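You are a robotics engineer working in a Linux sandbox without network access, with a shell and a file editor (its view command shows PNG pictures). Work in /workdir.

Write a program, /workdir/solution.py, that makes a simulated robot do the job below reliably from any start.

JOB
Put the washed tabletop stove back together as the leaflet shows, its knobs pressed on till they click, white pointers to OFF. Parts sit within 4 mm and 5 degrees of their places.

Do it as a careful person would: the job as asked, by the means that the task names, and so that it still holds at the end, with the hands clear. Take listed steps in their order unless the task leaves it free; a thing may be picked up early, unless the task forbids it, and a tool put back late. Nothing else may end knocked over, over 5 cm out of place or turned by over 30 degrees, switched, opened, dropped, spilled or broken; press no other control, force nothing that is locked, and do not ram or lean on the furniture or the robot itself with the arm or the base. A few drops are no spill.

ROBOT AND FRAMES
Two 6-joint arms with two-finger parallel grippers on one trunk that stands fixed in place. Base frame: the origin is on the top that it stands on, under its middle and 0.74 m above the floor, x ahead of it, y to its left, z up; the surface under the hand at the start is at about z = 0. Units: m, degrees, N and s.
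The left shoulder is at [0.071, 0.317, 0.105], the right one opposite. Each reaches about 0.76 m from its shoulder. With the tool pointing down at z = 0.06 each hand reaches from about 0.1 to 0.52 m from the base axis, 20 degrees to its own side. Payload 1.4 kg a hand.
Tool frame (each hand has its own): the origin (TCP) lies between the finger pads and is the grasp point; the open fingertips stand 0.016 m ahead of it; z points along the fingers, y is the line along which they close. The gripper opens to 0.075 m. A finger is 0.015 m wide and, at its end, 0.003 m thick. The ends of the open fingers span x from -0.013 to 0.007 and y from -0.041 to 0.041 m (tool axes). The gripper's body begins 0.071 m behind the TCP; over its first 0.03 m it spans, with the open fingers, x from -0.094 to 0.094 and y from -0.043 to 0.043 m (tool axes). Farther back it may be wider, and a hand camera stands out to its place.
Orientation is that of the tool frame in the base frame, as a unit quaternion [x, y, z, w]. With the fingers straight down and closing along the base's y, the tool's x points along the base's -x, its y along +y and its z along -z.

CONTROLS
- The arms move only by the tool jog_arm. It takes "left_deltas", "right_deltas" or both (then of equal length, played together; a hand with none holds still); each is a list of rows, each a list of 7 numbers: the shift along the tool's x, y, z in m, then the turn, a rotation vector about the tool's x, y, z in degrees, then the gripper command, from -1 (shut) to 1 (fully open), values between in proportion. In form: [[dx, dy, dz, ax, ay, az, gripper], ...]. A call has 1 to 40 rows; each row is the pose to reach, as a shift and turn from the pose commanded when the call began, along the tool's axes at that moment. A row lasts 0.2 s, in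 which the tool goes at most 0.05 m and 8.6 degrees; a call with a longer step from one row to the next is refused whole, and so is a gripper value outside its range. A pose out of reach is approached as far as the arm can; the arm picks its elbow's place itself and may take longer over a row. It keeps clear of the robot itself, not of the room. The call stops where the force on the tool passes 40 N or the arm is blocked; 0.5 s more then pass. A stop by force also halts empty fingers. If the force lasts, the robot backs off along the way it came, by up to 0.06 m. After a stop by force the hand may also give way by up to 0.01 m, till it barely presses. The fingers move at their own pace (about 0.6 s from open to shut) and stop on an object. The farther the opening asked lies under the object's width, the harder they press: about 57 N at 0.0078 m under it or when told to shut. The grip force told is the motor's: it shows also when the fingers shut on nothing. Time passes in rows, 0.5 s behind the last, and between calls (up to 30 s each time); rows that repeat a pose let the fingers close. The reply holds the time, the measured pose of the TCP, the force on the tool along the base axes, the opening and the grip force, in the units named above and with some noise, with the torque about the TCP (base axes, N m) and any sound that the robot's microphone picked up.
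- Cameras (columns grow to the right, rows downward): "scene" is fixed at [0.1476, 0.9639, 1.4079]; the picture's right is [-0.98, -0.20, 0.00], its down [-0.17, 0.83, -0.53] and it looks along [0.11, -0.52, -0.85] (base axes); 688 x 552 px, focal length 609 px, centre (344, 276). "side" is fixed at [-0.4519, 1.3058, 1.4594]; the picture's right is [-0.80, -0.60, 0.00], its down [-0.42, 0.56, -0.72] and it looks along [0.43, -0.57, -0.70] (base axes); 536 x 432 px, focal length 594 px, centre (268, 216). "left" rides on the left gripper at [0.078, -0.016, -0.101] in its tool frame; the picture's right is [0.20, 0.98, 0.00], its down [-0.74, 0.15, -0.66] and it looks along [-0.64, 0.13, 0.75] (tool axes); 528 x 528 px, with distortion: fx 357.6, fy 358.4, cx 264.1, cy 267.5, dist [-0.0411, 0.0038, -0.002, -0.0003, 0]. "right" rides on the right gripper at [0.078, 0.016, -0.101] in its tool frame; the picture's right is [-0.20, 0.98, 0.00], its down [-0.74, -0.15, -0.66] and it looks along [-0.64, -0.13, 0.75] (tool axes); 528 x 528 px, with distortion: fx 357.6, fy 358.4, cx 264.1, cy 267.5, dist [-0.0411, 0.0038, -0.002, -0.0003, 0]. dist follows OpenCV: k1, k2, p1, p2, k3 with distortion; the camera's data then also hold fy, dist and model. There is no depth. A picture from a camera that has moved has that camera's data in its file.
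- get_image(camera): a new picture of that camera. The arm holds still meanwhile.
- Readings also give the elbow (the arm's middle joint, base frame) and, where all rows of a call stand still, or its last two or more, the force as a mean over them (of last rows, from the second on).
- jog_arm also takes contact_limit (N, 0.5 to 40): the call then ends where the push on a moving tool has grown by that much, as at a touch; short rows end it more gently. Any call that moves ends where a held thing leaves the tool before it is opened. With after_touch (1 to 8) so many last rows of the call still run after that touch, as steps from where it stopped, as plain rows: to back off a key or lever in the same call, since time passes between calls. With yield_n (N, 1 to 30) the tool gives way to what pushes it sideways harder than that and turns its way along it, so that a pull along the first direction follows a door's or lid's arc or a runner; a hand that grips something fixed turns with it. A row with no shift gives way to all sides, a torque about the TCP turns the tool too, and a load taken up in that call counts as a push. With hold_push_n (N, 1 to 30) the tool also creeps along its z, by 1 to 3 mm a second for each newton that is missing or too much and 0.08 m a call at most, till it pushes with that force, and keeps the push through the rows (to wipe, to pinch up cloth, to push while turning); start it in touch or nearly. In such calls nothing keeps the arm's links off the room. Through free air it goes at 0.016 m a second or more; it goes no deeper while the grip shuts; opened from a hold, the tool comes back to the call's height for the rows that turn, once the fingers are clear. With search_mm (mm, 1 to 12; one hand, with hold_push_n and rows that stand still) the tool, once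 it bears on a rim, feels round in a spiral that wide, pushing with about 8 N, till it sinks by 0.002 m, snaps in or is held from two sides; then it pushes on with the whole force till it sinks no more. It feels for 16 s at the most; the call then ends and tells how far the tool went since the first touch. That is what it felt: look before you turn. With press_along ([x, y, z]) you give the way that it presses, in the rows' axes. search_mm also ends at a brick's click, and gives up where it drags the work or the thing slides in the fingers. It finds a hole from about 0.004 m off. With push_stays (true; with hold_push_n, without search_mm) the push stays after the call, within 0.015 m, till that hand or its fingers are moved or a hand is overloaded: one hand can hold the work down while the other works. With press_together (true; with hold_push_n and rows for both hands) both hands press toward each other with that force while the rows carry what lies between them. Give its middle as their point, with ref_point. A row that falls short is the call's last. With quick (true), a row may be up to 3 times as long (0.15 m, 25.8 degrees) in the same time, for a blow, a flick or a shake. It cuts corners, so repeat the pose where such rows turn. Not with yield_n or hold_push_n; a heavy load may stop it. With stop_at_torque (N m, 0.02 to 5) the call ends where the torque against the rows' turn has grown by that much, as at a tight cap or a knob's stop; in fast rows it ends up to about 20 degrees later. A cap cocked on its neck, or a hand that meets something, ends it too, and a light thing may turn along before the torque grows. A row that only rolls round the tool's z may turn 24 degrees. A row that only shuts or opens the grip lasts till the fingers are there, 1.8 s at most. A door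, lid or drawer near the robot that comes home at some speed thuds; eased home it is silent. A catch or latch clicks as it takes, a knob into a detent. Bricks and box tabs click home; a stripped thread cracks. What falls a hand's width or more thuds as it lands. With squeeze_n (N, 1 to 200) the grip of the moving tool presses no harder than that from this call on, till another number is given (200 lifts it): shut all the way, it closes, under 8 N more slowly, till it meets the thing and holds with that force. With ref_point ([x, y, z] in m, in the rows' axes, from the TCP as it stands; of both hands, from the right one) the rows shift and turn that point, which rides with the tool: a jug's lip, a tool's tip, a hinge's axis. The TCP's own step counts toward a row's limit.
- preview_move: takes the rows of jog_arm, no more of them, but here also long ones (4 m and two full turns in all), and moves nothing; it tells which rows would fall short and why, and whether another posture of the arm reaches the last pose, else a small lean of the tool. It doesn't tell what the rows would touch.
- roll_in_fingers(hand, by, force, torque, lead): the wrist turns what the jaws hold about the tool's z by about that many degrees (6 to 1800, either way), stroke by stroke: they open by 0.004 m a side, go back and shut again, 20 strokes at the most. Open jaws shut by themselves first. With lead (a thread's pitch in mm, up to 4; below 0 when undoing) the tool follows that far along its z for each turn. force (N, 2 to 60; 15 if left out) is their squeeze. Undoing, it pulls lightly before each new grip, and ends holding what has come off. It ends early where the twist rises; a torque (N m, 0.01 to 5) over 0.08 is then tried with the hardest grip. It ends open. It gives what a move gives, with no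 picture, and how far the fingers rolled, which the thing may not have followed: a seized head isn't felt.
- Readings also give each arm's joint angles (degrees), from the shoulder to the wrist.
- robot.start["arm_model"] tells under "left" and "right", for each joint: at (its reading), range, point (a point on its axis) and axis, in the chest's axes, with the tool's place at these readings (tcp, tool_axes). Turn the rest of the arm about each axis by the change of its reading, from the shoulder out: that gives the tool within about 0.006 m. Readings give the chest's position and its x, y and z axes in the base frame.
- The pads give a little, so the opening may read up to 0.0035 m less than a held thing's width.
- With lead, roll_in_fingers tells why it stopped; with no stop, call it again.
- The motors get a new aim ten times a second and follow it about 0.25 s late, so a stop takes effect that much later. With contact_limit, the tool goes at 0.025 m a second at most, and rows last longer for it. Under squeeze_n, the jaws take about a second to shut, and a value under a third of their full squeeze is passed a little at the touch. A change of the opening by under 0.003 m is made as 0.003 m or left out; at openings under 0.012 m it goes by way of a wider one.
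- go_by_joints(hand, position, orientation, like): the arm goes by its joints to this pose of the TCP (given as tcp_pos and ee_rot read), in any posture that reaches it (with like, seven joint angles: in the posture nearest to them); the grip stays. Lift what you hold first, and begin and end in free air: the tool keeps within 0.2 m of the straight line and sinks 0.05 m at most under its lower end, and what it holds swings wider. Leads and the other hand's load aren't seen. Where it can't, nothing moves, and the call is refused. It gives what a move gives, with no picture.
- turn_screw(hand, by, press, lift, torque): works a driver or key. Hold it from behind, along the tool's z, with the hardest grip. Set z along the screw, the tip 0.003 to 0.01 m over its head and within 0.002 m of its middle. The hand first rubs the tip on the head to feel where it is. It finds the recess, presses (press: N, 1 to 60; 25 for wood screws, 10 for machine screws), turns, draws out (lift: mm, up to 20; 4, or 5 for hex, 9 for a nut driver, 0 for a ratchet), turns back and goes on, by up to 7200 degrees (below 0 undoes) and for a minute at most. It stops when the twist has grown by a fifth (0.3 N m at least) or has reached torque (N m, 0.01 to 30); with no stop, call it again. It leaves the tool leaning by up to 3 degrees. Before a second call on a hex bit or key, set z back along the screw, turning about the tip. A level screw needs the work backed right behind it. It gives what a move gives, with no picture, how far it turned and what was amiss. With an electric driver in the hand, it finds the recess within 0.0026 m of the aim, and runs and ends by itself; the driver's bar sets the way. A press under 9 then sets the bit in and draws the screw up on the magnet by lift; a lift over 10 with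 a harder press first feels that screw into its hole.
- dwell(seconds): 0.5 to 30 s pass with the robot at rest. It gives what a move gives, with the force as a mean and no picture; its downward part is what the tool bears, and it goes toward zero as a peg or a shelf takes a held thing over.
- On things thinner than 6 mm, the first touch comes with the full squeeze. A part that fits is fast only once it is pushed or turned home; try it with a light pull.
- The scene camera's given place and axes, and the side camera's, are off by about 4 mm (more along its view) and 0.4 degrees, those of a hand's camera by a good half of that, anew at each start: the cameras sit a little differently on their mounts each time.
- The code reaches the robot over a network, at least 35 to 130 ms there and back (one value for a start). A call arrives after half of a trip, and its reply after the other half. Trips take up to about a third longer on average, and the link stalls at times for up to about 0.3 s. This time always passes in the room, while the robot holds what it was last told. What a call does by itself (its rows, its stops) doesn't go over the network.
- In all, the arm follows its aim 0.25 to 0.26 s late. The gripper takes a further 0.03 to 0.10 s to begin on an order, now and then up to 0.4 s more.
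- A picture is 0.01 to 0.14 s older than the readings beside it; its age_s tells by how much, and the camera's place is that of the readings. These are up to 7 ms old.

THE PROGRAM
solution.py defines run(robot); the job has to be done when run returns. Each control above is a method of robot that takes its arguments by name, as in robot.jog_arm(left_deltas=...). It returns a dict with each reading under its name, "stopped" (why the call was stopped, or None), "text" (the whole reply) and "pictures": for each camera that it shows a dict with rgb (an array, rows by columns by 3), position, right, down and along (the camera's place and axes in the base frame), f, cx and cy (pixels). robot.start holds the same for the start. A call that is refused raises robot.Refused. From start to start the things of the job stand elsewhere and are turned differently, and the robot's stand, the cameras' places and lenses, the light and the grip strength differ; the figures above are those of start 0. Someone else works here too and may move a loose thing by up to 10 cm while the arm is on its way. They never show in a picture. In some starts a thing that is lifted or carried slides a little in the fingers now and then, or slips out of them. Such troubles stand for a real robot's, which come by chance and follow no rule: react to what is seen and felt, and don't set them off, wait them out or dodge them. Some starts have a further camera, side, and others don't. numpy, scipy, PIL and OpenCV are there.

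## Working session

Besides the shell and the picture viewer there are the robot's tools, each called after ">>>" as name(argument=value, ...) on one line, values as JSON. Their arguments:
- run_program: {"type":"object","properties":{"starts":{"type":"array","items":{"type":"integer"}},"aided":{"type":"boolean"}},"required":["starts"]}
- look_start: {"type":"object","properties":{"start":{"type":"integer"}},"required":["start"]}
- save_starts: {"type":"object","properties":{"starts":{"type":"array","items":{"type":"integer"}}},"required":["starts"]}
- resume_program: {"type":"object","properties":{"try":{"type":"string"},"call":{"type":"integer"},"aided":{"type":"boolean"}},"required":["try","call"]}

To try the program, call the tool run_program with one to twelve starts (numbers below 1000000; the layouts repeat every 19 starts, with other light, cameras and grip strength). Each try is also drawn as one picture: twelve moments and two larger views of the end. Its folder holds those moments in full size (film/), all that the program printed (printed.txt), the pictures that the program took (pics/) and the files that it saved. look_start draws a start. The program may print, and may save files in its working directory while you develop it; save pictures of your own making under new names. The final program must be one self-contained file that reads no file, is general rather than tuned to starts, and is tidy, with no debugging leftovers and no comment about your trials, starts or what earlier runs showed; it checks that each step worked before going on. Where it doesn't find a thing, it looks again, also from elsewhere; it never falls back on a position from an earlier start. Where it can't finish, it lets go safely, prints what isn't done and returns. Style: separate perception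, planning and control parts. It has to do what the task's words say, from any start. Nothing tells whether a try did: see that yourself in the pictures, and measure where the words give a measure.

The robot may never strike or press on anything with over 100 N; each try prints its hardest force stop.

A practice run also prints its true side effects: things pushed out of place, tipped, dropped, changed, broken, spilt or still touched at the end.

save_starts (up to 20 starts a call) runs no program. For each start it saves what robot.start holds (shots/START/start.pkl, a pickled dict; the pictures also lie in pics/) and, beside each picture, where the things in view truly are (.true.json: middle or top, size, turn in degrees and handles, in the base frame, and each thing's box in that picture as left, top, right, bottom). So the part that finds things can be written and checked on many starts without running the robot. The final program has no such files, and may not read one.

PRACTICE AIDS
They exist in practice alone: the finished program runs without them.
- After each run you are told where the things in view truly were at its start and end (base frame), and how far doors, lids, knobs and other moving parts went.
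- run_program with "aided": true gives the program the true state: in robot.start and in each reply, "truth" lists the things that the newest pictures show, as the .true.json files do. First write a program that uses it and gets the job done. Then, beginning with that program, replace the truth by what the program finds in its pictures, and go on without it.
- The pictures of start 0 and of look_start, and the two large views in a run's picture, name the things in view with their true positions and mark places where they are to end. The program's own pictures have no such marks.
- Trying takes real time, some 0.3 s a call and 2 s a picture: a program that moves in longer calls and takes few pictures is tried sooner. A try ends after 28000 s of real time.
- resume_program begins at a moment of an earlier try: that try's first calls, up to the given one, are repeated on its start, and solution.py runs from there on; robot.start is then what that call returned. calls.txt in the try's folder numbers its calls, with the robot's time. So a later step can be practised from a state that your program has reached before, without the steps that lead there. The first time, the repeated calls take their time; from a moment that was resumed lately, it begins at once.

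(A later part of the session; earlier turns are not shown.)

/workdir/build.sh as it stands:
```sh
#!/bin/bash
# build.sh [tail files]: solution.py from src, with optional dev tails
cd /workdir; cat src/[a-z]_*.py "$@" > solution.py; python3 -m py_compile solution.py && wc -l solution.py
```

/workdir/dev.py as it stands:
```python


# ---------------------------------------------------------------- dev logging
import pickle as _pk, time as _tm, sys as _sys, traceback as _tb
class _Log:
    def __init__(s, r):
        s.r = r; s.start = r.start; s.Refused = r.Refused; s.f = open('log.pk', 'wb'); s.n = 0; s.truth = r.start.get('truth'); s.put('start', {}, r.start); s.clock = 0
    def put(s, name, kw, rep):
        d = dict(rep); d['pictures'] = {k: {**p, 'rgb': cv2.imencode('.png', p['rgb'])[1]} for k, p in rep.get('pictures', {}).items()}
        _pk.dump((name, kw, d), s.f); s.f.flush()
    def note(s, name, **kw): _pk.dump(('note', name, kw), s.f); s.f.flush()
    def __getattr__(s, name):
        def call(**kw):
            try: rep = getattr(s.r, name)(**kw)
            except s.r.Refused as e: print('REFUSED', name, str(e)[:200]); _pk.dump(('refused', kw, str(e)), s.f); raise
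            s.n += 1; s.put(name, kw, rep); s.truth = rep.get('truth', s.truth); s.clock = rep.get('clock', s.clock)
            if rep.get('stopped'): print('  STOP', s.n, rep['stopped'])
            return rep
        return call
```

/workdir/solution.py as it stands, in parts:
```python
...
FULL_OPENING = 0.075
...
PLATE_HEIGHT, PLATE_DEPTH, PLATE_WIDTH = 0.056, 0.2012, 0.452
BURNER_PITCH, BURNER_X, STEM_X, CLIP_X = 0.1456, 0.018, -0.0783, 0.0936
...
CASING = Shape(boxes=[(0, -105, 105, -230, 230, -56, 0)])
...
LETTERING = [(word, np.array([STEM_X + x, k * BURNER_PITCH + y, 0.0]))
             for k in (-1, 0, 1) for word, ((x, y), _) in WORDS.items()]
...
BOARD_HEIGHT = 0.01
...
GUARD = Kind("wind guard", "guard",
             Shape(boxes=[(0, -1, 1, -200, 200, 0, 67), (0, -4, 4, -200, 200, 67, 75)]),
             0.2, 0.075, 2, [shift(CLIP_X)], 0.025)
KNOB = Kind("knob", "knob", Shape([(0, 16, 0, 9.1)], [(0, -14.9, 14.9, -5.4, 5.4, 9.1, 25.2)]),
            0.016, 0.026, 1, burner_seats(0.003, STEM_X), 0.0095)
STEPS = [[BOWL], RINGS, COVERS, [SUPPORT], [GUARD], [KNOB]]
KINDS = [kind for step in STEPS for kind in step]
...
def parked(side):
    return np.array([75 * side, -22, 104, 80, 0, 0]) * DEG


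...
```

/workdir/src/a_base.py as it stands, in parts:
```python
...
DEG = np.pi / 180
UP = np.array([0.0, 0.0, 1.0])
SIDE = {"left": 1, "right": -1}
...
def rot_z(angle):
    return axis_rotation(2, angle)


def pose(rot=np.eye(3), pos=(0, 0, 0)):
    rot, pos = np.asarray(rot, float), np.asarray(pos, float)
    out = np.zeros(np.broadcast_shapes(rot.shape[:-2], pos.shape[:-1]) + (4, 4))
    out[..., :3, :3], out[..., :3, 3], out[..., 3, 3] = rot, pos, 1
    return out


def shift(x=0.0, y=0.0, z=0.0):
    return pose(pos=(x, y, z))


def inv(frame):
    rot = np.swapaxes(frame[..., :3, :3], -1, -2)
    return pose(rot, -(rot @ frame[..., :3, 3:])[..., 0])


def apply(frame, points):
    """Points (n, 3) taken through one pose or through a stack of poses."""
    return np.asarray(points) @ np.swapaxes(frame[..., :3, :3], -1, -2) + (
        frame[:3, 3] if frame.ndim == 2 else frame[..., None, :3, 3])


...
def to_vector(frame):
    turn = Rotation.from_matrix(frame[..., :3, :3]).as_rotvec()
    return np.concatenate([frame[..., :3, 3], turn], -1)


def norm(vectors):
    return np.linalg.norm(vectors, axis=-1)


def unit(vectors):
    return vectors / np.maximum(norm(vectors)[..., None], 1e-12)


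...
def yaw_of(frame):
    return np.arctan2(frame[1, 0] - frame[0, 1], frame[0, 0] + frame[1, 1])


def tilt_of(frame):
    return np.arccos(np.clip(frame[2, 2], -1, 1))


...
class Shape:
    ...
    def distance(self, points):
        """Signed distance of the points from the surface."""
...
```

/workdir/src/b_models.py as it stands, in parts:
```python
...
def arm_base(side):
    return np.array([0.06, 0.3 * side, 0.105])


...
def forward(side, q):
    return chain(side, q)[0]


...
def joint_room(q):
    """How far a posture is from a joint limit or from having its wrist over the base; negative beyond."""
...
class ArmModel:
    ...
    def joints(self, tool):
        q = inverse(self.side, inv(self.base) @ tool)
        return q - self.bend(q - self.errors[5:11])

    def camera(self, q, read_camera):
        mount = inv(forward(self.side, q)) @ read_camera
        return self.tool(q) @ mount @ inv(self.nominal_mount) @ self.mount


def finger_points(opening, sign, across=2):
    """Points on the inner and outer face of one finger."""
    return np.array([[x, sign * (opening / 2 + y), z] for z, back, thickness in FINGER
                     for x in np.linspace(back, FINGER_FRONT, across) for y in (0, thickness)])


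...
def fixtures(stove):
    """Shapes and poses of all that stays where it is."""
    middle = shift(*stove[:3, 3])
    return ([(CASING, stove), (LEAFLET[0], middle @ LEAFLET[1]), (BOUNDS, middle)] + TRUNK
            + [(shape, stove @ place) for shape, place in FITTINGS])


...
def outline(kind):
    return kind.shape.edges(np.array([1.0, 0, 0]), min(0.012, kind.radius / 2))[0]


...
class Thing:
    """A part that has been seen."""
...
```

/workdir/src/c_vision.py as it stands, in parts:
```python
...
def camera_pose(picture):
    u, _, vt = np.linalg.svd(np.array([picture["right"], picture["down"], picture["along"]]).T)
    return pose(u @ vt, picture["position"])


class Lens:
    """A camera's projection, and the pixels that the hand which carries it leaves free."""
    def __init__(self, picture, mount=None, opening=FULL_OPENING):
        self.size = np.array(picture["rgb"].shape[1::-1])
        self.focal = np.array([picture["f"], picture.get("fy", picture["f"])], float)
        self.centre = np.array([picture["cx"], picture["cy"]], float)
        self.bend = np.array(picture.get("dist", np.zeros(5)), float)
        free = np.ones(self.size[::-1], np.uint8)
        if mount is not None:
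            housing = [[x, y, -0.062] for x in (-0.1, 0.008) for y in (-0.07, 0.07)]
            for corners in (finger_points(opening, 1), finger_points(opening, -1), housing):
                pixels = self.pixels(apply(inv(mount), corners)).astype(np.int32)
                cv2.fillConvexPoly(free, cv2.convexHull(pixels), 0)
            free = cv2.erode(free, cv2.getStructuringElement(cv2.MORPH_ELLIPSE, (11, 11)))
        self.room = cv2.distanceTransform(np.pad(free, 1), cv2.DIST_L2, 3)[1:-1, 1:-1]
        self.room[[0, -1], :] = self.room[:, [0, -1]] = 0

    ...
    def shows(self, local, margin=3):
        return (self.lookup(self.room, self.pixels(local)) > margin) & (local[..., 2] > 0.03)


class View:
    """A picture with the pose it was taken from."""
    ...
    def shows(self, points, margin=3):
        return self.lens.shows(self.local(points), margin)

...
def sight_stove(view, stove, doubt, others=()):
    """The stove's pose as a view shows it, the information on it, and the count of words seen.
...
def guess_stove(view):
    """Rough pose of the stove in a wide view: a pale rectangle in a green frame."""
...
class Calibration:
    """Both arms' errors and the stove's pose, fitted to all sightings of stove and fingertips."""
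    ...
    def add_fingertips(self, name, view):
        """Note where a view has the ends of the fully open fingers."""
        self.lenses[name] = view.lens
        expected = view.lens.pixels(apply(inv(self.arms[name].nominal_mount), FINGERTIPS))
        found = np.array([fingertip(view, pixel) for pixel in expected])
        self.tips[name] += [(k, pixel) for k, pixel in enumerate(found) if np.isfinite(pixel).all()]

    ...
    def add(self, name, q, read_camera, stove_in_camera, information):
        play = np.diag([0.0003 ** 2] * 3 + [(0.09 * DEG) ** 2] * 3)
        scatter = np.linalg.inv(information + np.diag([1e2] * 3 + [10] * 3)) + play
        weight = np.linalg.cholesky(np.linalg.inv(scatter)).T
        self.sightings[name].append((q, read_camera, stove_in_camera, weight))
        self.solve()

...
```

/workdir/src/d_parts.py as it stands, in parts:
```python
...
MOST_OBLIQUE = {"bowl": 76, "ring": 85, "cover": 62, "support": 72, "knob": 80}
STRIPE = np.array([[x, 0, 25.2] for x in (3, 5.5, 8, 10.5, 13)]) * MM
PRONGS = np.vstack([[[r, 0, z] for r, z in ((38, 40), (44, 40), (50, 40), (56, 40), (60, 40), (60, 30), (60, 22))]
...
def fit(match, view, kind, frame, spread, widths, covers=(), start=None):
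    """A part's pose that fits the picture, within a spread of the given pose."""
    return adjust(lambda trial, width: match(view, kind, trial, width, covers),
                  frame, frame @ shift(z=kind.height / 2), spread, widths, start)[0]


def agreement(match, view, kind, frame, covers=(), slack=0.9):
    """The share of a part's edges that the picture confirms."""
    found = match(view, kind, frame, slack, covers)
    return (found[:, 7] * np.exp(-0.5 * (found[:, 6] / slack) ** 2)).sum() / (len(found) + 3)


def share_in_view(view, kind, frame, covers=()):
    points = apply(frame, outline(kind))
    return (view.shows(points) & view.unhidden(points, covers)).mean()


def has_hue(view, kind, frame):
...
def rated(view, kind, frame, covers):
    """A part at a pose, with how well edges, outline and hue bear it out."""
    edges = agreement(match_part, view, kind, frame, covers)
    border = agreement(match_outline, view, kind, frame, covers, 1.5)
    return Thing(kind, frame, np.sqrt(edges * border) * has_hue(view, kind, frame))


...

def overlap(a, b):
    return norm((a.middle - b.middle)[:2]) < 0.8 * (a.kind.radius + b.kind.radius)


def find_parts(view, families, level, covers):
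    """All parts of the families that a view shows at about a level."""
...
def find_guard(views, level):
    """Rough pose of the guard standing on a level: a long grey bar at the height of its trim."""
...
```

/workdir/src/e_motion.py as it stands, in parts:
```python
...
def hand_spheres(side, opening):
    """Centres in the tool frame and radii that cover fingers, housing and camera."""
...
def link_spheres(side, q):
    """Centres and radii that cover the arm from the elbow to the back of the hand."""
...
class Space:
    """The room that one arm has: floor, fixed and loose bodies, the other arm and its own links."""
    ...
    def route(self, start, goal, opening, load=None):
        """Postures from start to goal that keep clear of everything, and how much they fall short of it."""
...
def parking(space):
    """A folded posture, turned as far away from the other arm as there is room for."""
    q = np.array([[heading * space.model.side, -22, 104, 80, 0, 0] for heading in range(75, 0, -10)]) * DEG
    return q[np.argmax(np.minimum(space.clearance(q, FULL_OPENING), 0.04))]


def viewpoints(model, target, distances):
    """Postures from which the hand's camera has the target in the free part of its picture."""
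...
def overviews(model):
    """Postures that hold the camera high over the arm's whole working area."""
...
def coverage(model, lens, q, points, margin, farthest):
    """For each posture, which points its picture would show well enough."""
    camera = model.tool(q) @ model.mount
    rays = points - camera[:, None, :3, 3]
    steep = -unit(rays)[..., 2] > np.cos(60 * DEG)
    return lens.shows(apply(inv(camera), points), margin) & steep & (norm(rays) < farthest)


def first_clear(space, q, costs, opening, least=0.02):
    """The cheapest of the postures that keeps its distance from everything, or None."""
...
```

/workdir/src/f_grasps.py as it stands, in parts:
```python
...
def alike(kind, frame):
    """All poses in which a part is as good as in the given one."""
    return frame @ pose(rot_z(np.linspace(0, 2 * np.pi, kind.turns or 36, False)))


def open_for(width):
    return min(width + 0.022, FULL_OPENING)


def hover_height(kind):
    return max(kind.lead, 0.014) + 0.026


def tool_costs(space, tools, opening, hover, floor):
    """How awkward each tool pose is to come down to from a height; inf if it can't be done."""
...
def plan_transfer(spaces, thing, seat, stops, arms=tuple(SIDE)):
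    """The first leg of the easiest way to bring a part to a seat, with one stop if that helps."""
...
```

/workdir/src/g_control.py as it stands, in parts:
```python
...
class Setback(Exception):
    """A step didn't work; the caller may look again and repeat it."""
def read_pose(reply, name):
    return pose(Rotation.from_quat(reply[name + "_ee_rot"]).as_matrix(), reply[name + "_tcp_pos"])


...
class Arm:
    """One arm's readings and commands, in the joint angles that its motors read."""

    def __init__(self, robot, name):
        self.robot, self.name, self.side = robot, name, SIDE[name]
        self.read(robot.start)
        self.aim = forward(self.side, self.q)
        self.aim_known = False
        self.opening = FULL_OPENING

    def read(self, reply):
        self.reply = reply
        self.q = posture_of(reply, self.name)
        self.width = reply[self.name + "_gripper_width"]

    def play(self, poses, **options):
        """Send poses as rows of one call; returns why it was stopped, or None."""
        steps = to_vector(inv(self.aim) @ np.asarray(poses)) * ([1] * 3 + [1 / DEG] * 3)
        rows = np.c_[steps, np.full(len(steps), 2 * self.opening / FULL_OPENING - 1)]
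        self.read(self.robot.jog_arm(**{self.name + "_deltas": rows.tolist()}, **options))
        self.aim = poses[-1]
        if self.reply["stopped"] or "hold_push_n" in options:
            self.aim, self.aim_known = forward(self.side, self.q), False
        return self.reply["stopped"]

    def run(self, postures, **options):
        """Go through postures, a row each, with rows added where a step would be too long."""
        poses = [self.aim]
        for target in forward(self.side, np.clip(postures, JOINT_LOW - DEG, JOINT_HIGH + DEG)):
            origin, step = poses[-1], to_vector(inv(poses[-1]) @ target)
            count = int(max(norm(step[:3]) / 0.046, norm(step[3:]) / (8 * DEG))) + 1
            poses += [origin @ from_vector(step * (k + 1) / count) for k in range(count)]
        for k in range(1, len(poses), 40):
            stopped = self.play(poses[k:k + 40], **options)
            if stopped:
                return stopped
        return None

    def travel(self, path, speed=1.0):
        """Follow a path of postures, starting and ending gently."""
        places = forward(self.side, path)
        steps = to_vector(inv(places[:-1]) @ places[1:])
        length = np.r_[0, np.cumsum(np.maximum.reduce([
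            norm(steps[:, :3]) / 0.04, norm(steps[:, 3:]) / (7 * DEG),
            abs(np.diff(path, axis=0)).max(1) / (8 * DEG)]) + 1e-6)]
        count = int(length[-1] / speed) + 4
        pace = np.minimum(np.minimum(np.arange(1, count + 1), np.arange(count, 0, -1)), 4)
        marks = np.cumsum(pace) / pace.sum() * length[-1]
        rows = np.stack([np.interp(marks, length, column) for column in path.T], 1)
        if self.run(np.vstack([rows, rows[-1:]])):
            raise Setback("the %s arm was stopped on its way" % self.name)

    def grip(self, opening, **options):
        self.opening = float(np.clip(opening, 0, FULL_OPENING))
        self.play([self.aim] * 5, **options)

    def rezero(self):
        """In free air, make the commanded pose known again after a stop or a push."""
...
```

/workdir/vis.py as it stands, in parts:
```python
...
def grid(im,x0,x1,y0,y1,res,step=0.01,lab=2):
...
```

```bash
cd /workdir && export OMP_NUM_THREADS=1 && python3 - <<'E'
p='/workdir/src/g_control.py'; s=open(p).read()
s=s.replace('''    """One arm's readings and commands, in the joint angles that its motors read."""
''','''    """One arm's readings and commands, in the joint angles that its motors read."""
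    LAG = np.array([0.25, 0.55, 0.5, 0.55, 0.4, 0.35]) * DEG     # how far friction keeps a joint behind
    RUN_IN = 1.2 * DEG                                            # how far it must go to lag that steadily
''')
a=s.index('    def play('); b=s.index('    def run(')
s=s[:a]+'''    def play(self, poses, **options):
        """Send poses as rows of one call; returns why it was cut short, or None."""
        steps = to_vector(inv(self.aim) @ np.asarray(poses)) * ([1] * 3 + [1 / DEG] * 3)
        rows = np.c_[steps, np.full(len(steps), 2 * self.opening / FULL_OPENING - 1)]
        self.read(self.robot.jog_arm(**{self.name + "_deltas": rows.tolist()}, **options))
        self.aim = poses[-1]
        trouble = self.reply["stopped"] or ("out of reach" if "out of reach" in self.reply["text"] else None)
        if trouble or "hold_push_n" in options:
            self.aim, self.aim_known = forward(self.side, self.q), False
        return trouble

'''+s[b:]
s=s.replace('''    def grip(self, opening, **options):
        self.opening = float(np.clip(opening, 0, FULL_OPENING))
        self.play([self.aim] * 5, **options)
''','''    def rehearse(self, path, gate, tolerance):
        """Rows that follow a path exactly from its row number gate on, in spite of friction and sag.

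        The arm runs up to the gate until it arrives within the tolerance, and ends at the first row.
        """
        way = np.where(path[-1] >= path[gate], 1, -1)
        fade = np.clip(1 - np.arange(len(path)) / (gate - 1), 0, 1)[:, None]
        lacking = np.maximum(self.RUN_IN - (path[gate - 1] - path[0]) * way, 0)
        rows = path + way * (self.LAG - lacking * fade)
        rows = np.vstack([rows[0] - 2 * way * self.LAG, rows])
        self.bias = np.zeros(6)
        for attempt in range(4):
            self.must(self.run(np.vstack([rows[:1], rows[:gate + 2], rows[gate + 1]]) + self.bias))
            miss = to_vector(inv(forward(self.side, path[gate])) @ forward(self.side, self.q))
            back = rows[gate::-2] + self.bias
            self.bias += (path[gate] - self.q) * (1 if attempt == 0 else 0.7)
            self.must(self.run(np.vstack([back, rows[0] + self.bias])))
            if norm(miss[:3]) + 0.03 * norm(miss[3:]) < tolerance:
                break
        return rows + self.bias

    def follow(self, path):
        """Go along a short path, each joint led by its lag."""
        self.must(self.run(np.vstack([path, path[-1]]) + self.bias + np.sign(path[-1] - self.q) * self.LAG))

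    def must(self, trouble):
        if trouble:
            raise Setback("the %s arm was held up: %s" % (self.name, trouble))

    def grip(self, opening):
        self.opening = float(np.clip(opening, 0, FULL_OPENING))
        self.play([self.aim] * 4)
''')
s=s.replace('''        if self.run(np.vstack([rows, rows[-1:]])):
            raise Setback("the %s arm was stopped on its way" % self.name)
''','''        self.must(self.run(np.vstack([rows, rows[-1:]])))
''')
s=s.replace('''        self.opening = FULL_OPENING

''','''        self.opening = FULL_OPENING
        self.bias = np.zeros(6)

''',1)
open(p,'w').write(s)

p='/workdir/src/d_parts.py'; s=open(p).read()
s=s.replace('''    return Thing(kind, frame, np.sqrt(edges * border) * has_hue(view, kind, frame))''','''    return Thing(kind, frame, np.sqrt(edges * border) * has_hue(view, kind, frame), norm(frame[:3, 3] - view.eye))''')
s=s.replace('''def overlap(a, b):''','''def track(view, kind, frame, spread, covers, doubt):
    """A part near an expected pose, up to doubt pixels away; its score is the share of edges found."""
    widths = [width for width in (12, 8, 5, 3) if width <= doubt] + [2, 1.2, 1, 1]
    starts = [frame, fit(match_outline, view, kind, frame, spread, widths[:-2], covers)]
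    fits = [fit(match_part, view, kind, frame, spread, tail, covers, start)
            for start, tail in zip(starts, (widths, widths[-4:]))]
    scores = [agreement(match_part, view, kind, trial, covers, 1.1) for trial in fits]
    return Thing(kind, fits[np.argmax(scores)], max(scores), norm(frame[:3, 3] - view.eye))


def overlap(a, b):''')
s=s.replace('''    return norm((a.middle - b.middle)[:2]) < 0.8 * (a.kind.radius + b.kind.radius)
''','''    if GUARD in (a.kind, b.kind):
        return a.kind is b.kind
    return norm(a.middle - b.middle) < 0.8 * (a.kind.radius + b.kind.radius)
''')
s=s.replace('''STRIPE = np''','''FAMILIES = ("bowl", "ring", "cover", "support", "knob")
STRIPE = np''',1)
open(p,'w').write(s)
p='/workdir/src/c_vision.py'; s=open(p).read()
s=s.replace("for x in (-0.1, 0.008) for y in (-0.07, 0.07)]","for x in (-0.1, 0.008) for y in (-0.12, 0.12)]")
open(p,'w').write(s)
E
cat > src/h_task.py <<'E'


# ======================================================================
# Task
# ======================================================================
class Workshop:
    """The robot together with what it knows of the table: moving about, and looking."""

    def __init__(self, robot):
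        self.robot = robot
        self.arms = {name: Arm(robot, name) for name in SIDE}
        self.samples = robot.start["pictures"]
        mounts = {name: inv(read_pose(robot.start, name)) @ camera_pose(self.samples[name]) for name in SIDE}
        self.calibration = Calibration(mounts, guess_stove(self.fixed_view(self.samples["scene"])))
        self.things = []
        self.floor = 0.095
        self.parked = set()
        self.unseen = {}

    @property
    def stove(self):
        return self.calibration.stove

    @staticmethod
    def fixed_view(picture):
        return View(picture, Lens(picture), camera_pose(picture))

    def model(self, arm):
        return self.calibration.arms[arm.name]

    def tool(self, arm):
        return self.model(arm).tool(arm.q)

    def other(self, arm):
        return self.arms["left" if arm.name == "right" else "right"]

    def lens(self, arm):
        return Lens(self.samples[arm.name], self.model(arm).mount, arm.width)

    def bodies(self, without=None):
        return fixtures(self.stove) + self.covers(without)

    def covers(self, without=None):
        return [(thing.kind.shape, thing.frame) for thing in self.things if thing is not without]

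    def space(self, arm, without=None, alone=False):
        side, q = -arm.side, self.other(arm).q
        hand = apply(forward(side, q), hand_spheres(side, FULL_OPENING)[0][::12])
        other = [arm_base(side)] if alone else np.vstack([hand, link_spheres(side, q)[0], arm_base(side)])
        return Space(self.model(arm), self.bodies(without), np.array(other), self.floor)

    # ------------------------------------------------------------------ moving
    def park(self, arm):
        if arm.name not in self.parked:
            self.drive(arm, parking(self.space(arm)))
            self.parked.add(arm.name)

    def move(self, arm, goal, load=None, without=None):
        """Take an arm through free air to a posture, the other arm out of its way first."""
        self.park(self.other(arm))
        self.parked.discard(arm.name)
        self.drive(arm, goal, load, without)

    def drive(self, arm, goal, load=None, without=None):
        if not arm.aim_known:
            arm.rezero()
        path, _ = self.space(arm, without).route(arm.q, goal, arm.width, load)
        if path is None:
            raise Setback("no way was found for the %s arm" % arm.name)
        arm.travel(path, 1.0 if load is None else 0.6)

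    def line(self, arm, tool, heights):
        """Postures with the tool at these heights above a pose."""
        path = self.model(arm).joints(pose(pos=np.outer(heights, UP)) @ tool)
        if joint_room(path).min() < -DEG:
            raise Setback("a straight move is out of the %s arm's reach" % arm.name)
        return path

    # ------------------------------------------------------------------ looking
    def picture(self, arm, doubt=None, fewest=4):
        """A view from the hand's camera; with a doubt, it also sights the stove and calibrates."""
        picture = self.robot.get_image(camera=arm.name)["pictures"][arm.name]
        read_camera = camera_pose(picture)
        view = View(picture, self.lens(arm), self.model(arm).camera(arm.q, read_camera))
        if doubt:
            if arm.width > FULL_OPENING - 0.0005:
                self.calibration.add_fingertips(arm.name, view)
            seen, information, words = sight_stove(view, self.stove, doubt, self.covers())
            if words >= fewest:
                stove_in_camera = inv(view.frame) @ seen
                self.calibration.add(arm.name, arm.q, read_camera, stove_in_camera, information)
                view.frame = self.stove @ inv(stove_in_camera)
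        return view

    def calibrate(self, arm, count=8):
        """Look at the stove's lettering from postures as unlike each other as can be."""
        used = []
        for _ in range(2 * count):
            sightings = len(self.calibration.sightings[arm.name])
            if sightings >= count:
                break
            model, words = self.model(arm), apply(self.stove, [place for _, place in LETTERING])
            targets = apply(self.stove, [[STEM_X + 0.02, k * BURNER_PITCH / 2, 0] for k in range(-2, 3)])
            q = np.vstack([viewpoints(model, target, [0.2, 0.25, 0.3]) for target in targets])
            seen = coverage(model, self.lens(arm), q, words, 25, 0.4).sum(1)
            weights = [1, 1, 1, 1, 1, 0.4]
            novelty = np.min([norm((q - old) * weights) for old in used], 0) if used else 0.2 * seen
            posture = first_clear(self.space(arm, alone=True), q,
                                  np.where(seen >= 5, -novelty - 0.03 * seen, np.inf), arm.width)
            if posture is None:
                break
            used.append(posture)
            self.move(arm, posture)
            self.picture(arm, 0.02 if sightings < 2 else 0.008 if sightings < 5 else 0.005, 5 if sightings < 2 else 4)
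        return len(self.calibration.sightings[arm.name]) >= 3

    def table_points(self, arm):
        """Places beside the stove that the arm can reach."""
        x, y = (grid.ravel() for grid in np.meshgrid(np.arange(-0.27, 0.31, 0.03), np.arange(0.25, 0.68, 0.03)))
        points = np.c_[x + self.stove[0, 3], y * arm.side + self.stove[1, 3], 0 * x + BOARD_HEIGHT]
        reach = norm((points - arm_base(arm.side))[:, :2])
        return points[(reach > 0.07) & (reach < 0.69)]

    def sweep(self, arm, points, worth, most):
        """Views that between them show the points; each view lowers the worth of what it shows."""
        q = overviews(self.model(arm))
        shown = coverage(self.model(arm), self.lens(arm), q, points, 35, 0.45)
        for _ in range(most):
            gain = shown @ worth
            posture = first_clear(self.space(arm, alone=True), q, np.where(gain > 0, -gain, np.inf), arm.width)
            if posture is None:
                return
            chosen = norm(q - posture).argmin()
            worth[shown[chosen]] *= 0.15
            shown[chosen] = False
            self.move(arm, posture)
            yield self.picture(arm)

    def take_stock(self, view, families=FAMILIES, level=0.007):
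        """Bring the list of loose parts up to date with a view."""
        screens = [(CASING, self.stove)] + [(t.kind.shape, t.frame) for t in self.things
                                            if t.kind is GUARD or t.seat is not None]
        found = [thing for thing in find_parts(view, families, level, screens) if self.has_room(thing)]
        for old in list(self.things):
            loose = old.seat is None and old.kind.family in families and abs(old.frame[2, 3] - level) < 0.025
            if loose and not any(overlap(old, new) for new in found) and self.is_gone(view, old):
                self.things.remove(old)
        for new in found:
            rivals = [old for old in self.things if old.seat is None and overlap(old, new)]
            if all(merit(new) > merit(old) - 0.08 for old in rivals):
                self.things = [old for old in self.things if old not in rivals[1:]]
                if rivals:
                    vars(rivals[0]).update(vars(new))
                else:
                    self.things.append(new)

    def has_room(self, thing):
        """Whether a part could really be there, clear of stove, leaflet, walls and robot."""
        return all(shape.distance(apply(inv(frame), [thing.middle]))[0] > 0.4 * min(thing.kind.radius, 0.02)
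                   for shape, frame in fixtures(self.stove))

    def is_gone(self, view, thing):
        covers, ray = self.bodies(thing), thing.middle - view.eye
        if norm(ray) > 0.33 or -unit(ray)[2] < 0.6 or share_in_view(view, thing.kind, thing.frame, covers) < 0.85:
            return False
        again = track(view, thing.kind, thing.frame, [0.005] * 3 + [0.05] * 3, covers, 8)
        return again.score < 0.55 or not has_hue(view, thing.kind, again.frame)

    def lacking(self, kinds):
        return [kind for kind in kinds if sum(thing.kind is kind for thing in self.things) < len(kind.seats)]

    def survey(self, kinds, views_per_arm):
        """Look over the table on both sides until parts of all the kinds are known."""
        for arm in sorted(self.arms.values(), key=lambda arm: arm.name in self.parked):
            points, views = self.table_points(arm), []
            worth = self.unseen.setdefault(arm.name, np.ones(len(points)))
            worth = self.unseen[arm.name] = np.resize(worth, len(points)) / worth.max()
            for view in self.sweep(arm, points, worth, views_per_arm):
                self.take_stock(view)
                views.append(view)
                if not self.lacking(kinds) or (worth > 0.1).mean() < 0.03:
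                    break
            guard = find_guard(views, BOARD_HEIGHT) if self.lacking([GUARD]) else None
            if guard is not None:
                self.things.append(Thing(GUARD, guard))
            if not self.lacking(kinds):
                return

    def look_at(self, arm, target, avoid=()):
        """A close, steep view of a point, from elsewhere than the eyes to avoid."""
        model = self.model(arm)
        q = viewpoints(model, target, [0.18, 0.21, 0.24, 0.28, 0.33])
        eyes = (model.tool(q) @ model.mount)[:, :3, 3]
        costs = (4 * norm(target - eyes) + abs(np.arccos(unit(eyes - target)[:, 2]) - 0.45) + 0.2 * abs(q[:, 5])
                 + sum(np.clip(1 - norm(eyes - eye) / 0.1, 0, 1) for eye in avoid))
        posture = first_clear(self.space(arm, alone=True), q, costs, FULL_OPENING, 0.015)
        if posture is None:
            raise Setback("the %s arm can't get a look at a place" % arm.name)
        if arm.opening < FULL_OPENING:
            arm.grip(FULL_OPENING)
        self.move(arm, posture)
        return self.picture(arm, 0.001 if target[2] > PLATE_HEIGHT and self.on_stove(target) else None)

    def on_stove(self, point):
        return (abs(apply(inv(self.stove), point))[:2] < [PLATE_DEPTH / 2 + 0.005, PLATE_WIDTH / 2 + 0.005]).all()


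def merit(thing):
    return thing.score - max(thing.range - 0.25, 0) + 3 * thing.kind.radius
E
cat > src/i_job.py <<'E'


class Assembly:
    """Puts the parts on the stove, step by step as the leaflet shows."""

    def __init__(self, robot):
        self.shop = Workshop(robot)

    def prepare(self):
        shop = self.shop
        for arm in sorted(shop.arms.values(), key=lambda arm: abs(shop.tool(arm)[1, 3])):
            shop.park(arm)
        for arm in shop.arms.values():
            if not shop.calibrate(arm):
                raise Setback("the %s camera doesn't find the stove" % arm.name)
        shop.survey(KINDS, 8)
        shop.floor = 0.06

    # ------------------------------------------------------------------ deciding
    def open_seats(self, kinds):
        taken = [(thing.kind, thing.seat) for thing in self.shop.things]
        return [(kind, k) for kind in kinds for k in range(len(kind.seats)) if (kind, k) not in taken]

    def loose(self, kind):
        return [thing for thing in self.shop.things if thing.kind is kind and thing.seat is None]

    def next_seat(self, kinds):
        """The open seat farthest from where the parts lie, so that the nearer ones stay free as stops."""
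        supply = [thing.middle for kind in kinds for thing in self.loose(kind)] or [np.zeros(3)]
        return max(self.open_seats(kinds), key=lambda seat: norm(
            (self.shop.stove @ seat[0].seats[seat[1]])[:3, 3] - np.mean(supply, 0)))

    def stops(self, thing, seat):
        """Where a part may be set down on its way."""
        kind = thing.kind
        if kind.family in ("bowl", "support"):
            places = [kind.seats[k] for _, k in self.open_seats([kind]) if k != seat]
        else:
            places = [pose(rot_z(yaw * DEG), (-0.066, y * BURNER_PITCH, 0)) for y in (-0.5, 0.5)
                      for yaw in range(0, 360, 45 if kind is KNOB else 360) if kind is not GUARD]
        places = [self.shop.stove @ place for place in places]
        return [place for place in places if not any(
            other.seat is None and overlap(other, Thing(kind, place)) for other in self.shop.things)]

    def plan(self, thing, seat, arms=tuple(SIDE)):
        spaces = {name: self.shop.space(arm, thing, alone=True) for name, arm in self.shop.arms.items()}
        return plan_transfer(spaces, thing, self.shop.stove @ thing.kind.seats[seat], self.stops(thing, seat), arms)

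    # ------------------------------------------------------------------ one transfer
    def fill(self, kind, seat):
        """Move one part one leg of its way to a seat."""
        shop = self.shop
        if not self.loose(kind):
            shop.survey([kind], 6)
        plans = [(thing, self.plan(thing, seat)) for thing in self.loose(kind)]
        plans = [(thing, plan) for thing, plan in plans if plan]
        if not plans:
            raise Setback("no %s is within reach" % kind.name)
        thing, plan = min(plans, key=lambda pair: pair[1].cost)
        arm = shop.arms[plan.arm]
        self.inspect(arm, thing)
        if thing.kind is not kind:
            raise Setback("the part is a %s" % thing.kind.name)
        plan = self.line_up(arm, thing, seat)
        hold = self.pick(arm, thing, plan)
        self.place(arm, thing, hold, plan)
        self.check(arm, thing, seat if plan.final else None)

    def inspect(self, arm, thing):
        """Have a close look at a part, and at what lies round it."""
        shop = self.shop
        if thing.kind is GUARD or shop.on_stove(thing.middle):
            return
        view = shop.look_at(arm, thing.middle)
        shop.take_stock(view)
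        if thing not in shop.things:
            raise Setback("the %s isn't where it was" % thing.kind.name)

    def line_up(self, arm, thing, seat):
        """Hover over a part until a picture from there confirms the grip that is planned."""
        shop, kind = self.shop, thing.kind
        plan = self.plan(thing, seat, [arm.name])
        for _ in range(4):
            if plan is None:
                raise Setback("the %s can't be gripped" % kind.name)
            hover = shift(z=hover_height(kind)) @ plan.tool
            if arm.opening < FULL_OPENING:
                arm.grip(FULL_OPENING)
            shop.move(arm, shop.model(arm).joints(hover))
            view = shop.picture(arm)
            seen = track(view, kind, thing.frame, [0.005] * 3 + [0.04] * 3, shop.bodies(thing), 12)
            if seen.score < 0.5:
                thing.score = 0
                raise Setback("the %s isn't under the hand" % kind.name)
            seen.frame = settled(seen, thing.frame)
            plan.tool = seen.frame @ inv(thing.frame) @ plan.tool
            moved = norm(seen.middle - thing.middle)
            thing.frame = seen.frame
            if moved < 0.008:
                return plan
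            plan = self.plan(thing, seat, [arm.name])
        raise Setback("the %s doesn't hold still in the pictures" % kind.name)

    def pick(self, arm, thing, plan):
        """Grip a part and lift it; returns its pose in the tool frame."""
        shop, kind = self.shop, thing.kind
        tip = apply(inv(thing.frame) @ plan.tool, finger_points(plan.width, 1))[:, 2].min()
        heights, gate = descent(hover_height(kind), kind.height - tip + 0.005, 0)
        arm.grip(open_for(plan.width))
        rows = arm.rehearse(shop.line(arm, plan.tool, heights), gate, 0.0015)
        arm.must(arm.run(np.vstack([rows, rows[-1]])))
        arm.grip(0)
        tool = shop.tool(arm)
        if not -0.0045 < arm.width - plan.width < 0.003 or arm.width < 0.0003:
            self.let_go(arm, kind, plan.width)
            raise Setback("the fingers missed the %s" % kind.name)
        hold = centred(inv(tool) @ thing.frame, inv(plan.tool) @ thing.frame)
        arm.follow(shop.line(arm, tool, np.linspace(0, hover_height(kind), 8)[1:]))
        return self.see_hold(arm, thing, hold, shop.picture(arm))

    def see_hold(self, arm, thing, hold, view):
        """A held part's pose in the tool frame as a view shows it."""
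        tool = view.frame @ inv(self.shop.model(arm).mount)
        seen = track(view, thing.kind, tool @ hold, [0.002] * 3 + [0.04] * 3, [], 8)
        if seen.score < 0.4:
            raise Setback("the %s isn't in the hand" % thing.kind.name)
        thing.frame = seen.frame
        return inv(tool) @ seen.frame

    def place(self, arm, thing, hold, plan):
        """Carry a held part to its target, lower it until it rests, and let go."""
        shop, kind = self.shop, thing.kind
        lead = kind.lead if plan.final or kind.family in ("bowl", "support") else 0.002
        tools = alike(kind, plan.target) @ inv(hold)
        costs = tool_costs(shop.space(arm, thing, alone=True), tools, open_for(plan.width), hover_height(kind), 0)
        if not np.isfinite(costs.min()):
            raise Setback("the %s can't be set down as it is held" % kind.name)
        target = alike(kind, plan.target)[costs.argmin()]
        hover = shift(z=hover_height(kind)) @ target @ inv(hold)
        shop.move(arm, shop.model(arm).joints(hover), apply(hold, outline(kind)), thing)
        hold = self.see_hold(arm, thing, hold, shop.picture(arm))
        tool = target @ inv(hold)
        heights, gate = descent(hover_height(kind), lead + 0.005, -0.003)
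        rows = arm.rehearse(shop.line(arm, tool, heights), gate, 0.0007)
        arm.must(arm.run(np.vstack([rows, rows[-1]])))
        thing.frame = shop.tool(arm) @ hold
        print("   down", kind.name, (inv(target) @ thing.frame)[:3, 3].round(4) * 1e3)
        self.let_go(arm, kind, plan.width)
        thing.frame = target

    def let_go(self, arm, kind, width):
        tool = self.shop.tool(arm)
        arm.grip(open_for(width))
        arm.follow(self.shop.line(arm, tool, np.linspace(0, hover_height(kind), 8)[1:]))

    def check(self, arm, thing, seat):
        """See where a part has come to rest, and whether that is its seat."""
        shop, kind = self.shop, thing.kind
        arm.grip(FULL_OPENING)
        view = shop.look_at(arm, thing.middle)
        seen = track(view, kind, thing.frame, [0.003] * 3 + [0.05] * 3, shop.bodies(thing), 8)
        off = to_vector(inv(thing.frame) @ seen.frame)
        print("   rests", round(seen.score, 2), (off[:3] * 1e3).round(1), (off[3:] / DEG).round(1))
        thing.frame, thing.seat = seen.frame, seat
E
cat >> src/f_grasps.py <<'E'


def descent(start, gate, end):
    """Heights for the rows of a straight way down, and the number of the row at the gate."""
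    gate = min(gate, start - 0.012)
    above = np.linspace(start, gate, 8)
    return np.r_[above, np.linspace(gate, end, int((gate - end) / 0.003) + 2)[1:]], len(above) - 1


def centred(hold, planned):
    """A part's pose in the tool frame once the pads have lined it up as planned along their closing axis."""
    return pose(planned[:3, :3], (hold[0, 3], planned[1, 3], hold[2, 3]))


def settled(seen, before):
    """A newly seen pose, level if it is nearly so, and not spun about the axis of a round part."""
    frame = seen.frame
    if tilt_of(frame) < 3 * DEG and seen.kind is not GUARD:
        middle = shift(z=seen.kind.height / 2)
        frame = pose(rot_z(yaw_of(frame)), (frame @ middle)[:3, 3]) @ inv(middle)
    return frame if seen.kind.turns else frame @ pose(rot_z(yaw_of(inv(frame) @ before)))
E
cat > tail2.py <<'E'
def run(robot):
    robot=_Log(robot); t0=_tm.process_time(); job=Assembly(robot); w=job.shop; np.set_printoptions(precision=2,suppress=True,linewidth=150)
    _instrument(robot,job)
    try:
        job.prepare(); print('lacking',[k.name for k in w.lacking(KINDS)],len(w.things),'call',robot.n)
        for step in STEPS[:4]:
            for _ in range(6):
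                if not job.open_seats(step): break
                try: job.fill(*job.next_seat(step))
                except Setback as e:
                    print('SETBACK',robot.n,e)
                    if any(a.opening==0 for a in w.arms.values()): raise
    except Exception: _tb.print_exc(file=_sys.stdout,limit=-3)
    print('cpu',round(_tm.process_time()-t0),'calls',robot.n,'clock',robot.clock)
E
cat >> dev.py <<'E'
def _instrument(robot,job):
    w=job.shop; g=globals(); pic=w.picture; trk=g['track']; reh=Arm.rehearse; run_=Arm.run
    def picture(arm,*a,**k):
        v=pic(arm,*a,**k); v.n=robot.n; robot.note('view',frame=v.frame,arm=arm.name,width=arm.width,mount=w.model(arm).mount,tool=w.tool(arm),stove=w.stove,n=robot.n,tag=_sys._getframe(1).f_code.co_name,things=[(t.kind.name,t.frame,t.seat) for t in w.things]); return v
    def track(view,kind,frame,*a,**k):
        r=trk(view,kind,frame,*a,**k); robot.note('track',n=view.n,kind=kind.name,prior=frame,frame=r.frame,score=r.score,tag=_sys._getframe(1).f_code.co_name); return r
    def run(s,rows,**k):
        r=run_(s,rows,**k); robot.note('run',n=robot.n,arm=s.name,last=np.array(rows)[-1],q=s.q,tag=_sys._getframe(1).f_code.co_name); return r
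    def rehearse(s,path,gate,tol,*a):
        robot.note('rehearse',n=robot.n,arm=s.name,path=path,gate=gate,tol=tol); return reh(s,path,gate,tol,*a)
    w.picture=picture; g['track']=track; Arm.rehearse=rehearse; Arm.run=run
E
./build.sh dev.py tail2.py
```

```text
1880 solution.py
```

>>> run_program(starts=[56,28], aided=true)

```text
start 56: the program ran to its end; ended at 933 s after 403 calls; force stops 0; side effects: none; picture: runs/010_start56/film.png
truly, at the start (base frame, m): green tabletop stove middle [0.327, 0.0, 0.04], turned -88.0 degrees; drip bowl middle [0.485, -0.381, 0.017], turned -141.0 degrees; large flame ring middle [0.465, 0.375, 0.019], turned -90.0 degrees; large flame cover middle [0.268, -0.393, 0.017], turned 55.0 degrees; pot support middle [0.34, 0.5, 0.033], turned -90.0 degrees; drip bowl middle [0.496, -0.568, 0.017], turned -161.0 degrees; small flame ring middle [0.558, 0.306, 0.019], turned -104.0 degrees; small flame cover middle [0.34, -0.594, 0.017], turned 74.0 degrees; pot support middle [0.349, 0.352, 0.033], turned 175.0 degrees; drip bowl middle [0.206, -0.6, 0.017], turned -31.0 degrees; medium flame ring middle [0.465, 0.298, 0.019], turned -90.0 degrees; medium flame cover middle [0.342, -0.487, 0.017], turned 67.0 degrees; pot support middle [0.551, 0.525, 0.033], turned 152.0 degrees; wind guard middle [0.34, -0.29, 0.048], turned 4.0 degrees; red stove knob middle [0.175, 0.537, 0.018], turned -150.0 degrees; red stove knob middle [0.178, 0.437, 0.019], turned 105.0 degrees
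truly, at the end (base frame, m): green tabletop stove middle [0.327, 0.0, 0.04], turned -88.0 degrees; drip bowl middle [0.333, 0.147, 0.062], turned -73.0 degrees; large flame ring middle [0.332, 0.146, 0.076], turned -131.0 degrees; large flame cover middle [0.332, 0.146, 0.085], turned 118.0 degrees; pot support middle [0.338, 0.002, 0.078], turned -178.0 degrees; drip bowl middle [0.343, -0.143, 0.062], turned -147.0 degrees; small flame ring middle [0.338, 0.001, 0.076], turned -152.0 degrees; small flame cover middle [0.337, 0.002, 0.085], turned 175.0 degrees; pot support middle [0.333, 0.148, 0.078], turned 93.0 degrees; drip bowl middle [0.337, 0.001, 0.062], turned 77.0 degrees; medium flame ring middle [0.343, -0.144, 0.076], turned -147.0 degrees; medium flame cover middle [0.344, -0.145, 0.089], turned 140.0 degrees; pot support middle [0.343, -0.143, 0.078], turned 92.0 degrees; wind guard middle [0.34, -0.29, 0.048], turned 4.0 degrees; red stove knob middle [0.175, 0.537, 0.018], turned -150.0 degrees; red stove knob middle [0.178, 0.437, 0.019], turned 105.0 degrees
lacking [] 16 call 62
   down drip bowl [0.8 0.9 0.6]
   rests 0.7 [-0.3  1.8 -0.6] [ 0.1 -0.2  0. ]
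   down drip bowl [-0.   1.1 -0.7]
   rests 0.71 [-1.2  0.9 -1. ] [-0.2  2.1  0.2]
   down drip bowl [ 0.4  1.4 -0.8]
   rests 0.73 [-1.   0.7 -0.6] [-0.9  1.1  0.2]
   down medium flame ring [-0.3 -0.3  1.4]
   rests 0.89 [-1.6  2.7  1.6] [ 0.5 -0.1  0. ]
   down small flame ring [-0.7 -0.8  0.1]
   rests 0.91 [-1.6  1.9  0.9] [ 0.7 -1.   0.1]
   down large flame ring [ 0.2  0.  10.3]
   rests 0.92 [-1.4  0.3  1.3] [ 1.1  0.1 -0.1]
   down large flame cover [-0.5  0.7  0.1]
   rests 0.88 [-1.4 -0.7 -0.5] [-0.   0.2  0. ]
   down small flame cover [-0.5 -1.3  5.6]
   rests 0.79 [0.  0.9 0.1] [ 0.9  0.1 -0. ]
   down medium flame cover [-0.5 -0.3  5.2]
   rests 0.7 [-1.3 -0.2  1.9] [-4.3 -0.2  0.1]
   down pot support [-0.   0.8  2.7]
   rests 0.74 [ 1.3  2.8 -0.5] [0.2 0.2 0.2]
   down pot support [ 0.4 -0.1  0.5]
   rests 0.76 [-2.2  0.5 -0.4] [-0.1  0.3  0.1]
   down pot support [ 0.3 -0.3  0.6]
   rests 0.75 [-0.3  1.6 -0.5] [0.1 0.1 0.2]
cpu 70 calls 403 clock 933.3

start 28: the program ran to its end; ended at 1062 s after 438 calls; force stops 0; side effects: none; picture: runs/010_start28/film.png
truly, at the start (base frame, m): green tabletop stove middle [0.27, 0.05, 0.04], turned -90.0 degrees; drip bowl middle [0.486, -0.31, 0.017], turned 140.0 degrees; large flame ring middle [0.491, 0.318, 0.019], turned 29.0 degrees; large flame cover middle [0.336, -0.291, 0.017], turned -116.0 degrees; pot support middle [0.237, 0.584, 0.033], turned 135.0 degrees; drip bowl middle [0.407, -0.542, 0.016], turned -143.0 degrees; small flame ring middle [0.531, 0.415, 0.015], turned 89.0 degrees; small flame cover middle [0.243, -0.355, 0.017], turned -89.0 degrees; pot support middle [0.274, 0.357, 0.033], turned 87.0 degrees; drip bowl middle [0.218, -0.476, 0.017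], turned -149.0 degrees; medium flame ring middle [0.397, 0.436, 0.019], turned -55.0 degrees; medium flame cover middle [0.212, -0.285, 0.017], turned -89.0 degrees; pot support middle [0.485, 0.601, 0.031], turned -16.0 degrees; wind guard middle [0.346, -0.219, 0.048], turned 1.0 degrees; red stove knob middle [0.113, 0.519, 0.013], turned -83.0 degrees; red stove knob middle [0.115, 0.444, 0.013], turned -65.0 degrees
truly, at the end (base frame, m): green tabletop stove middle [0.27, 0.05, 0.04], turned -90.0 degrees; drip bowl middle [0.282, 0.05, 0.062], turned -164.0 degrees; large flame ring middle [0.282, 0.195, 0.076], turned -10.0 degrees; large flame cover middle [0.282, 0.196, 0.085], turned -114.0 degrees; pot support middle [0.281, 0.051, 0.078], turned 0.0 degrees; drip bowl middle [0.281, 0.196, 0.062], turned -28.0 degrees; small flame ring middle [0.282, 0.05, 0.076], turned 39.0 degrees; small flame cover middle [0.282, 0.05, 0.085], turned -18.0 degrees; pot support middle [0.28, -0.096, 0.078], turned 0.0 degrees; drip bowl middle [0.281, -0.095, 0.062], turned -61.0 degrees; medium flame ring middle [0.281, -0.096, 0.076], turned -142.0 degrees; medium flame cover middle [0.282, -0.095, 0.085], turned 36.0 degrees; pot support middle [0.282, 0.196, 0.078], turned -90.0 degrees; wind guard middle [0.346, -0.219, 0.048], turned 1.0 degrees; red stove knob middle [0.113, 0.519, 0.013], turned -83.0 degrees; red stove knob middle [0.115, 0.444, 0.013], turned -65.0 degrees
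lacking [] 16 call 70
   down drip bowl [ 1.8 -0.3  0.9]
   rests 0.68 [0.8 0.1 1. ] [-0.8 -1.1  0.1]
   down drip bowl [0.6 0.5 1.5]
   rests 0.71 [ 0.4 -0.2  0.3] [ 0.4 -1.4 -0.1]
   down drip bowl [-0.1  1.2 -0.4]
   rests 0.71 [-2.1 -0.3 -0.5] [ 0.3 -0.   0. ]
   down medium flame ring [-0.4 -1.1  0.9]
   rests 0.93 [-2.1 -0.1  0.7] [ 0.1  0.8 -0.1]
   down small flame ring [ 0.6  0.6 -0.8]
   rests 0.87 [-0.7 -0.3  1. ] [-0.1  0.6 -0. ]
   down large flame ring [ 1.2 -1.2  1.5]
   rests 0.91 [-1.  -1.1  1.4] [-0.3  0.8  0. ]
   down large flame cover [0.3 0.1 1.5]
   rests 0.84 [ 3.2 -1.9  0.3] [-0.   0.1  0. ]
   down small flame cover [-0.1 -0.1  0.8]
   rests 0.81 [-1.3 -1.4  0.6] [-0.3 -0.   0. ]
   down medium flame cover [1.1 0.3 0.2]
   rests 0.7 [-1.7  0.1  0.4] [-6.  -0.7 -0. ]
   down pot support [-0.7  0.8  1.5]
   rests 0.78 [ 0.8 -0.3 -0.6] [ 0.1 -0.4 -0.1]
   down pot support [-0.4 -0.2  1.4]
   rests 0.78 [-1.7  0.2 -0. ] [-0.3  0.1 -0.4]
SETBACK 406 the fingers missed the pot support
   down pot support [-0.1 -0.6  0.8]
   rests 0.78 [ 0.   0.3 -0.4] [ 0.4 -0.1 -0.2]
cpu 93 calls 438 clock 1061.8
```

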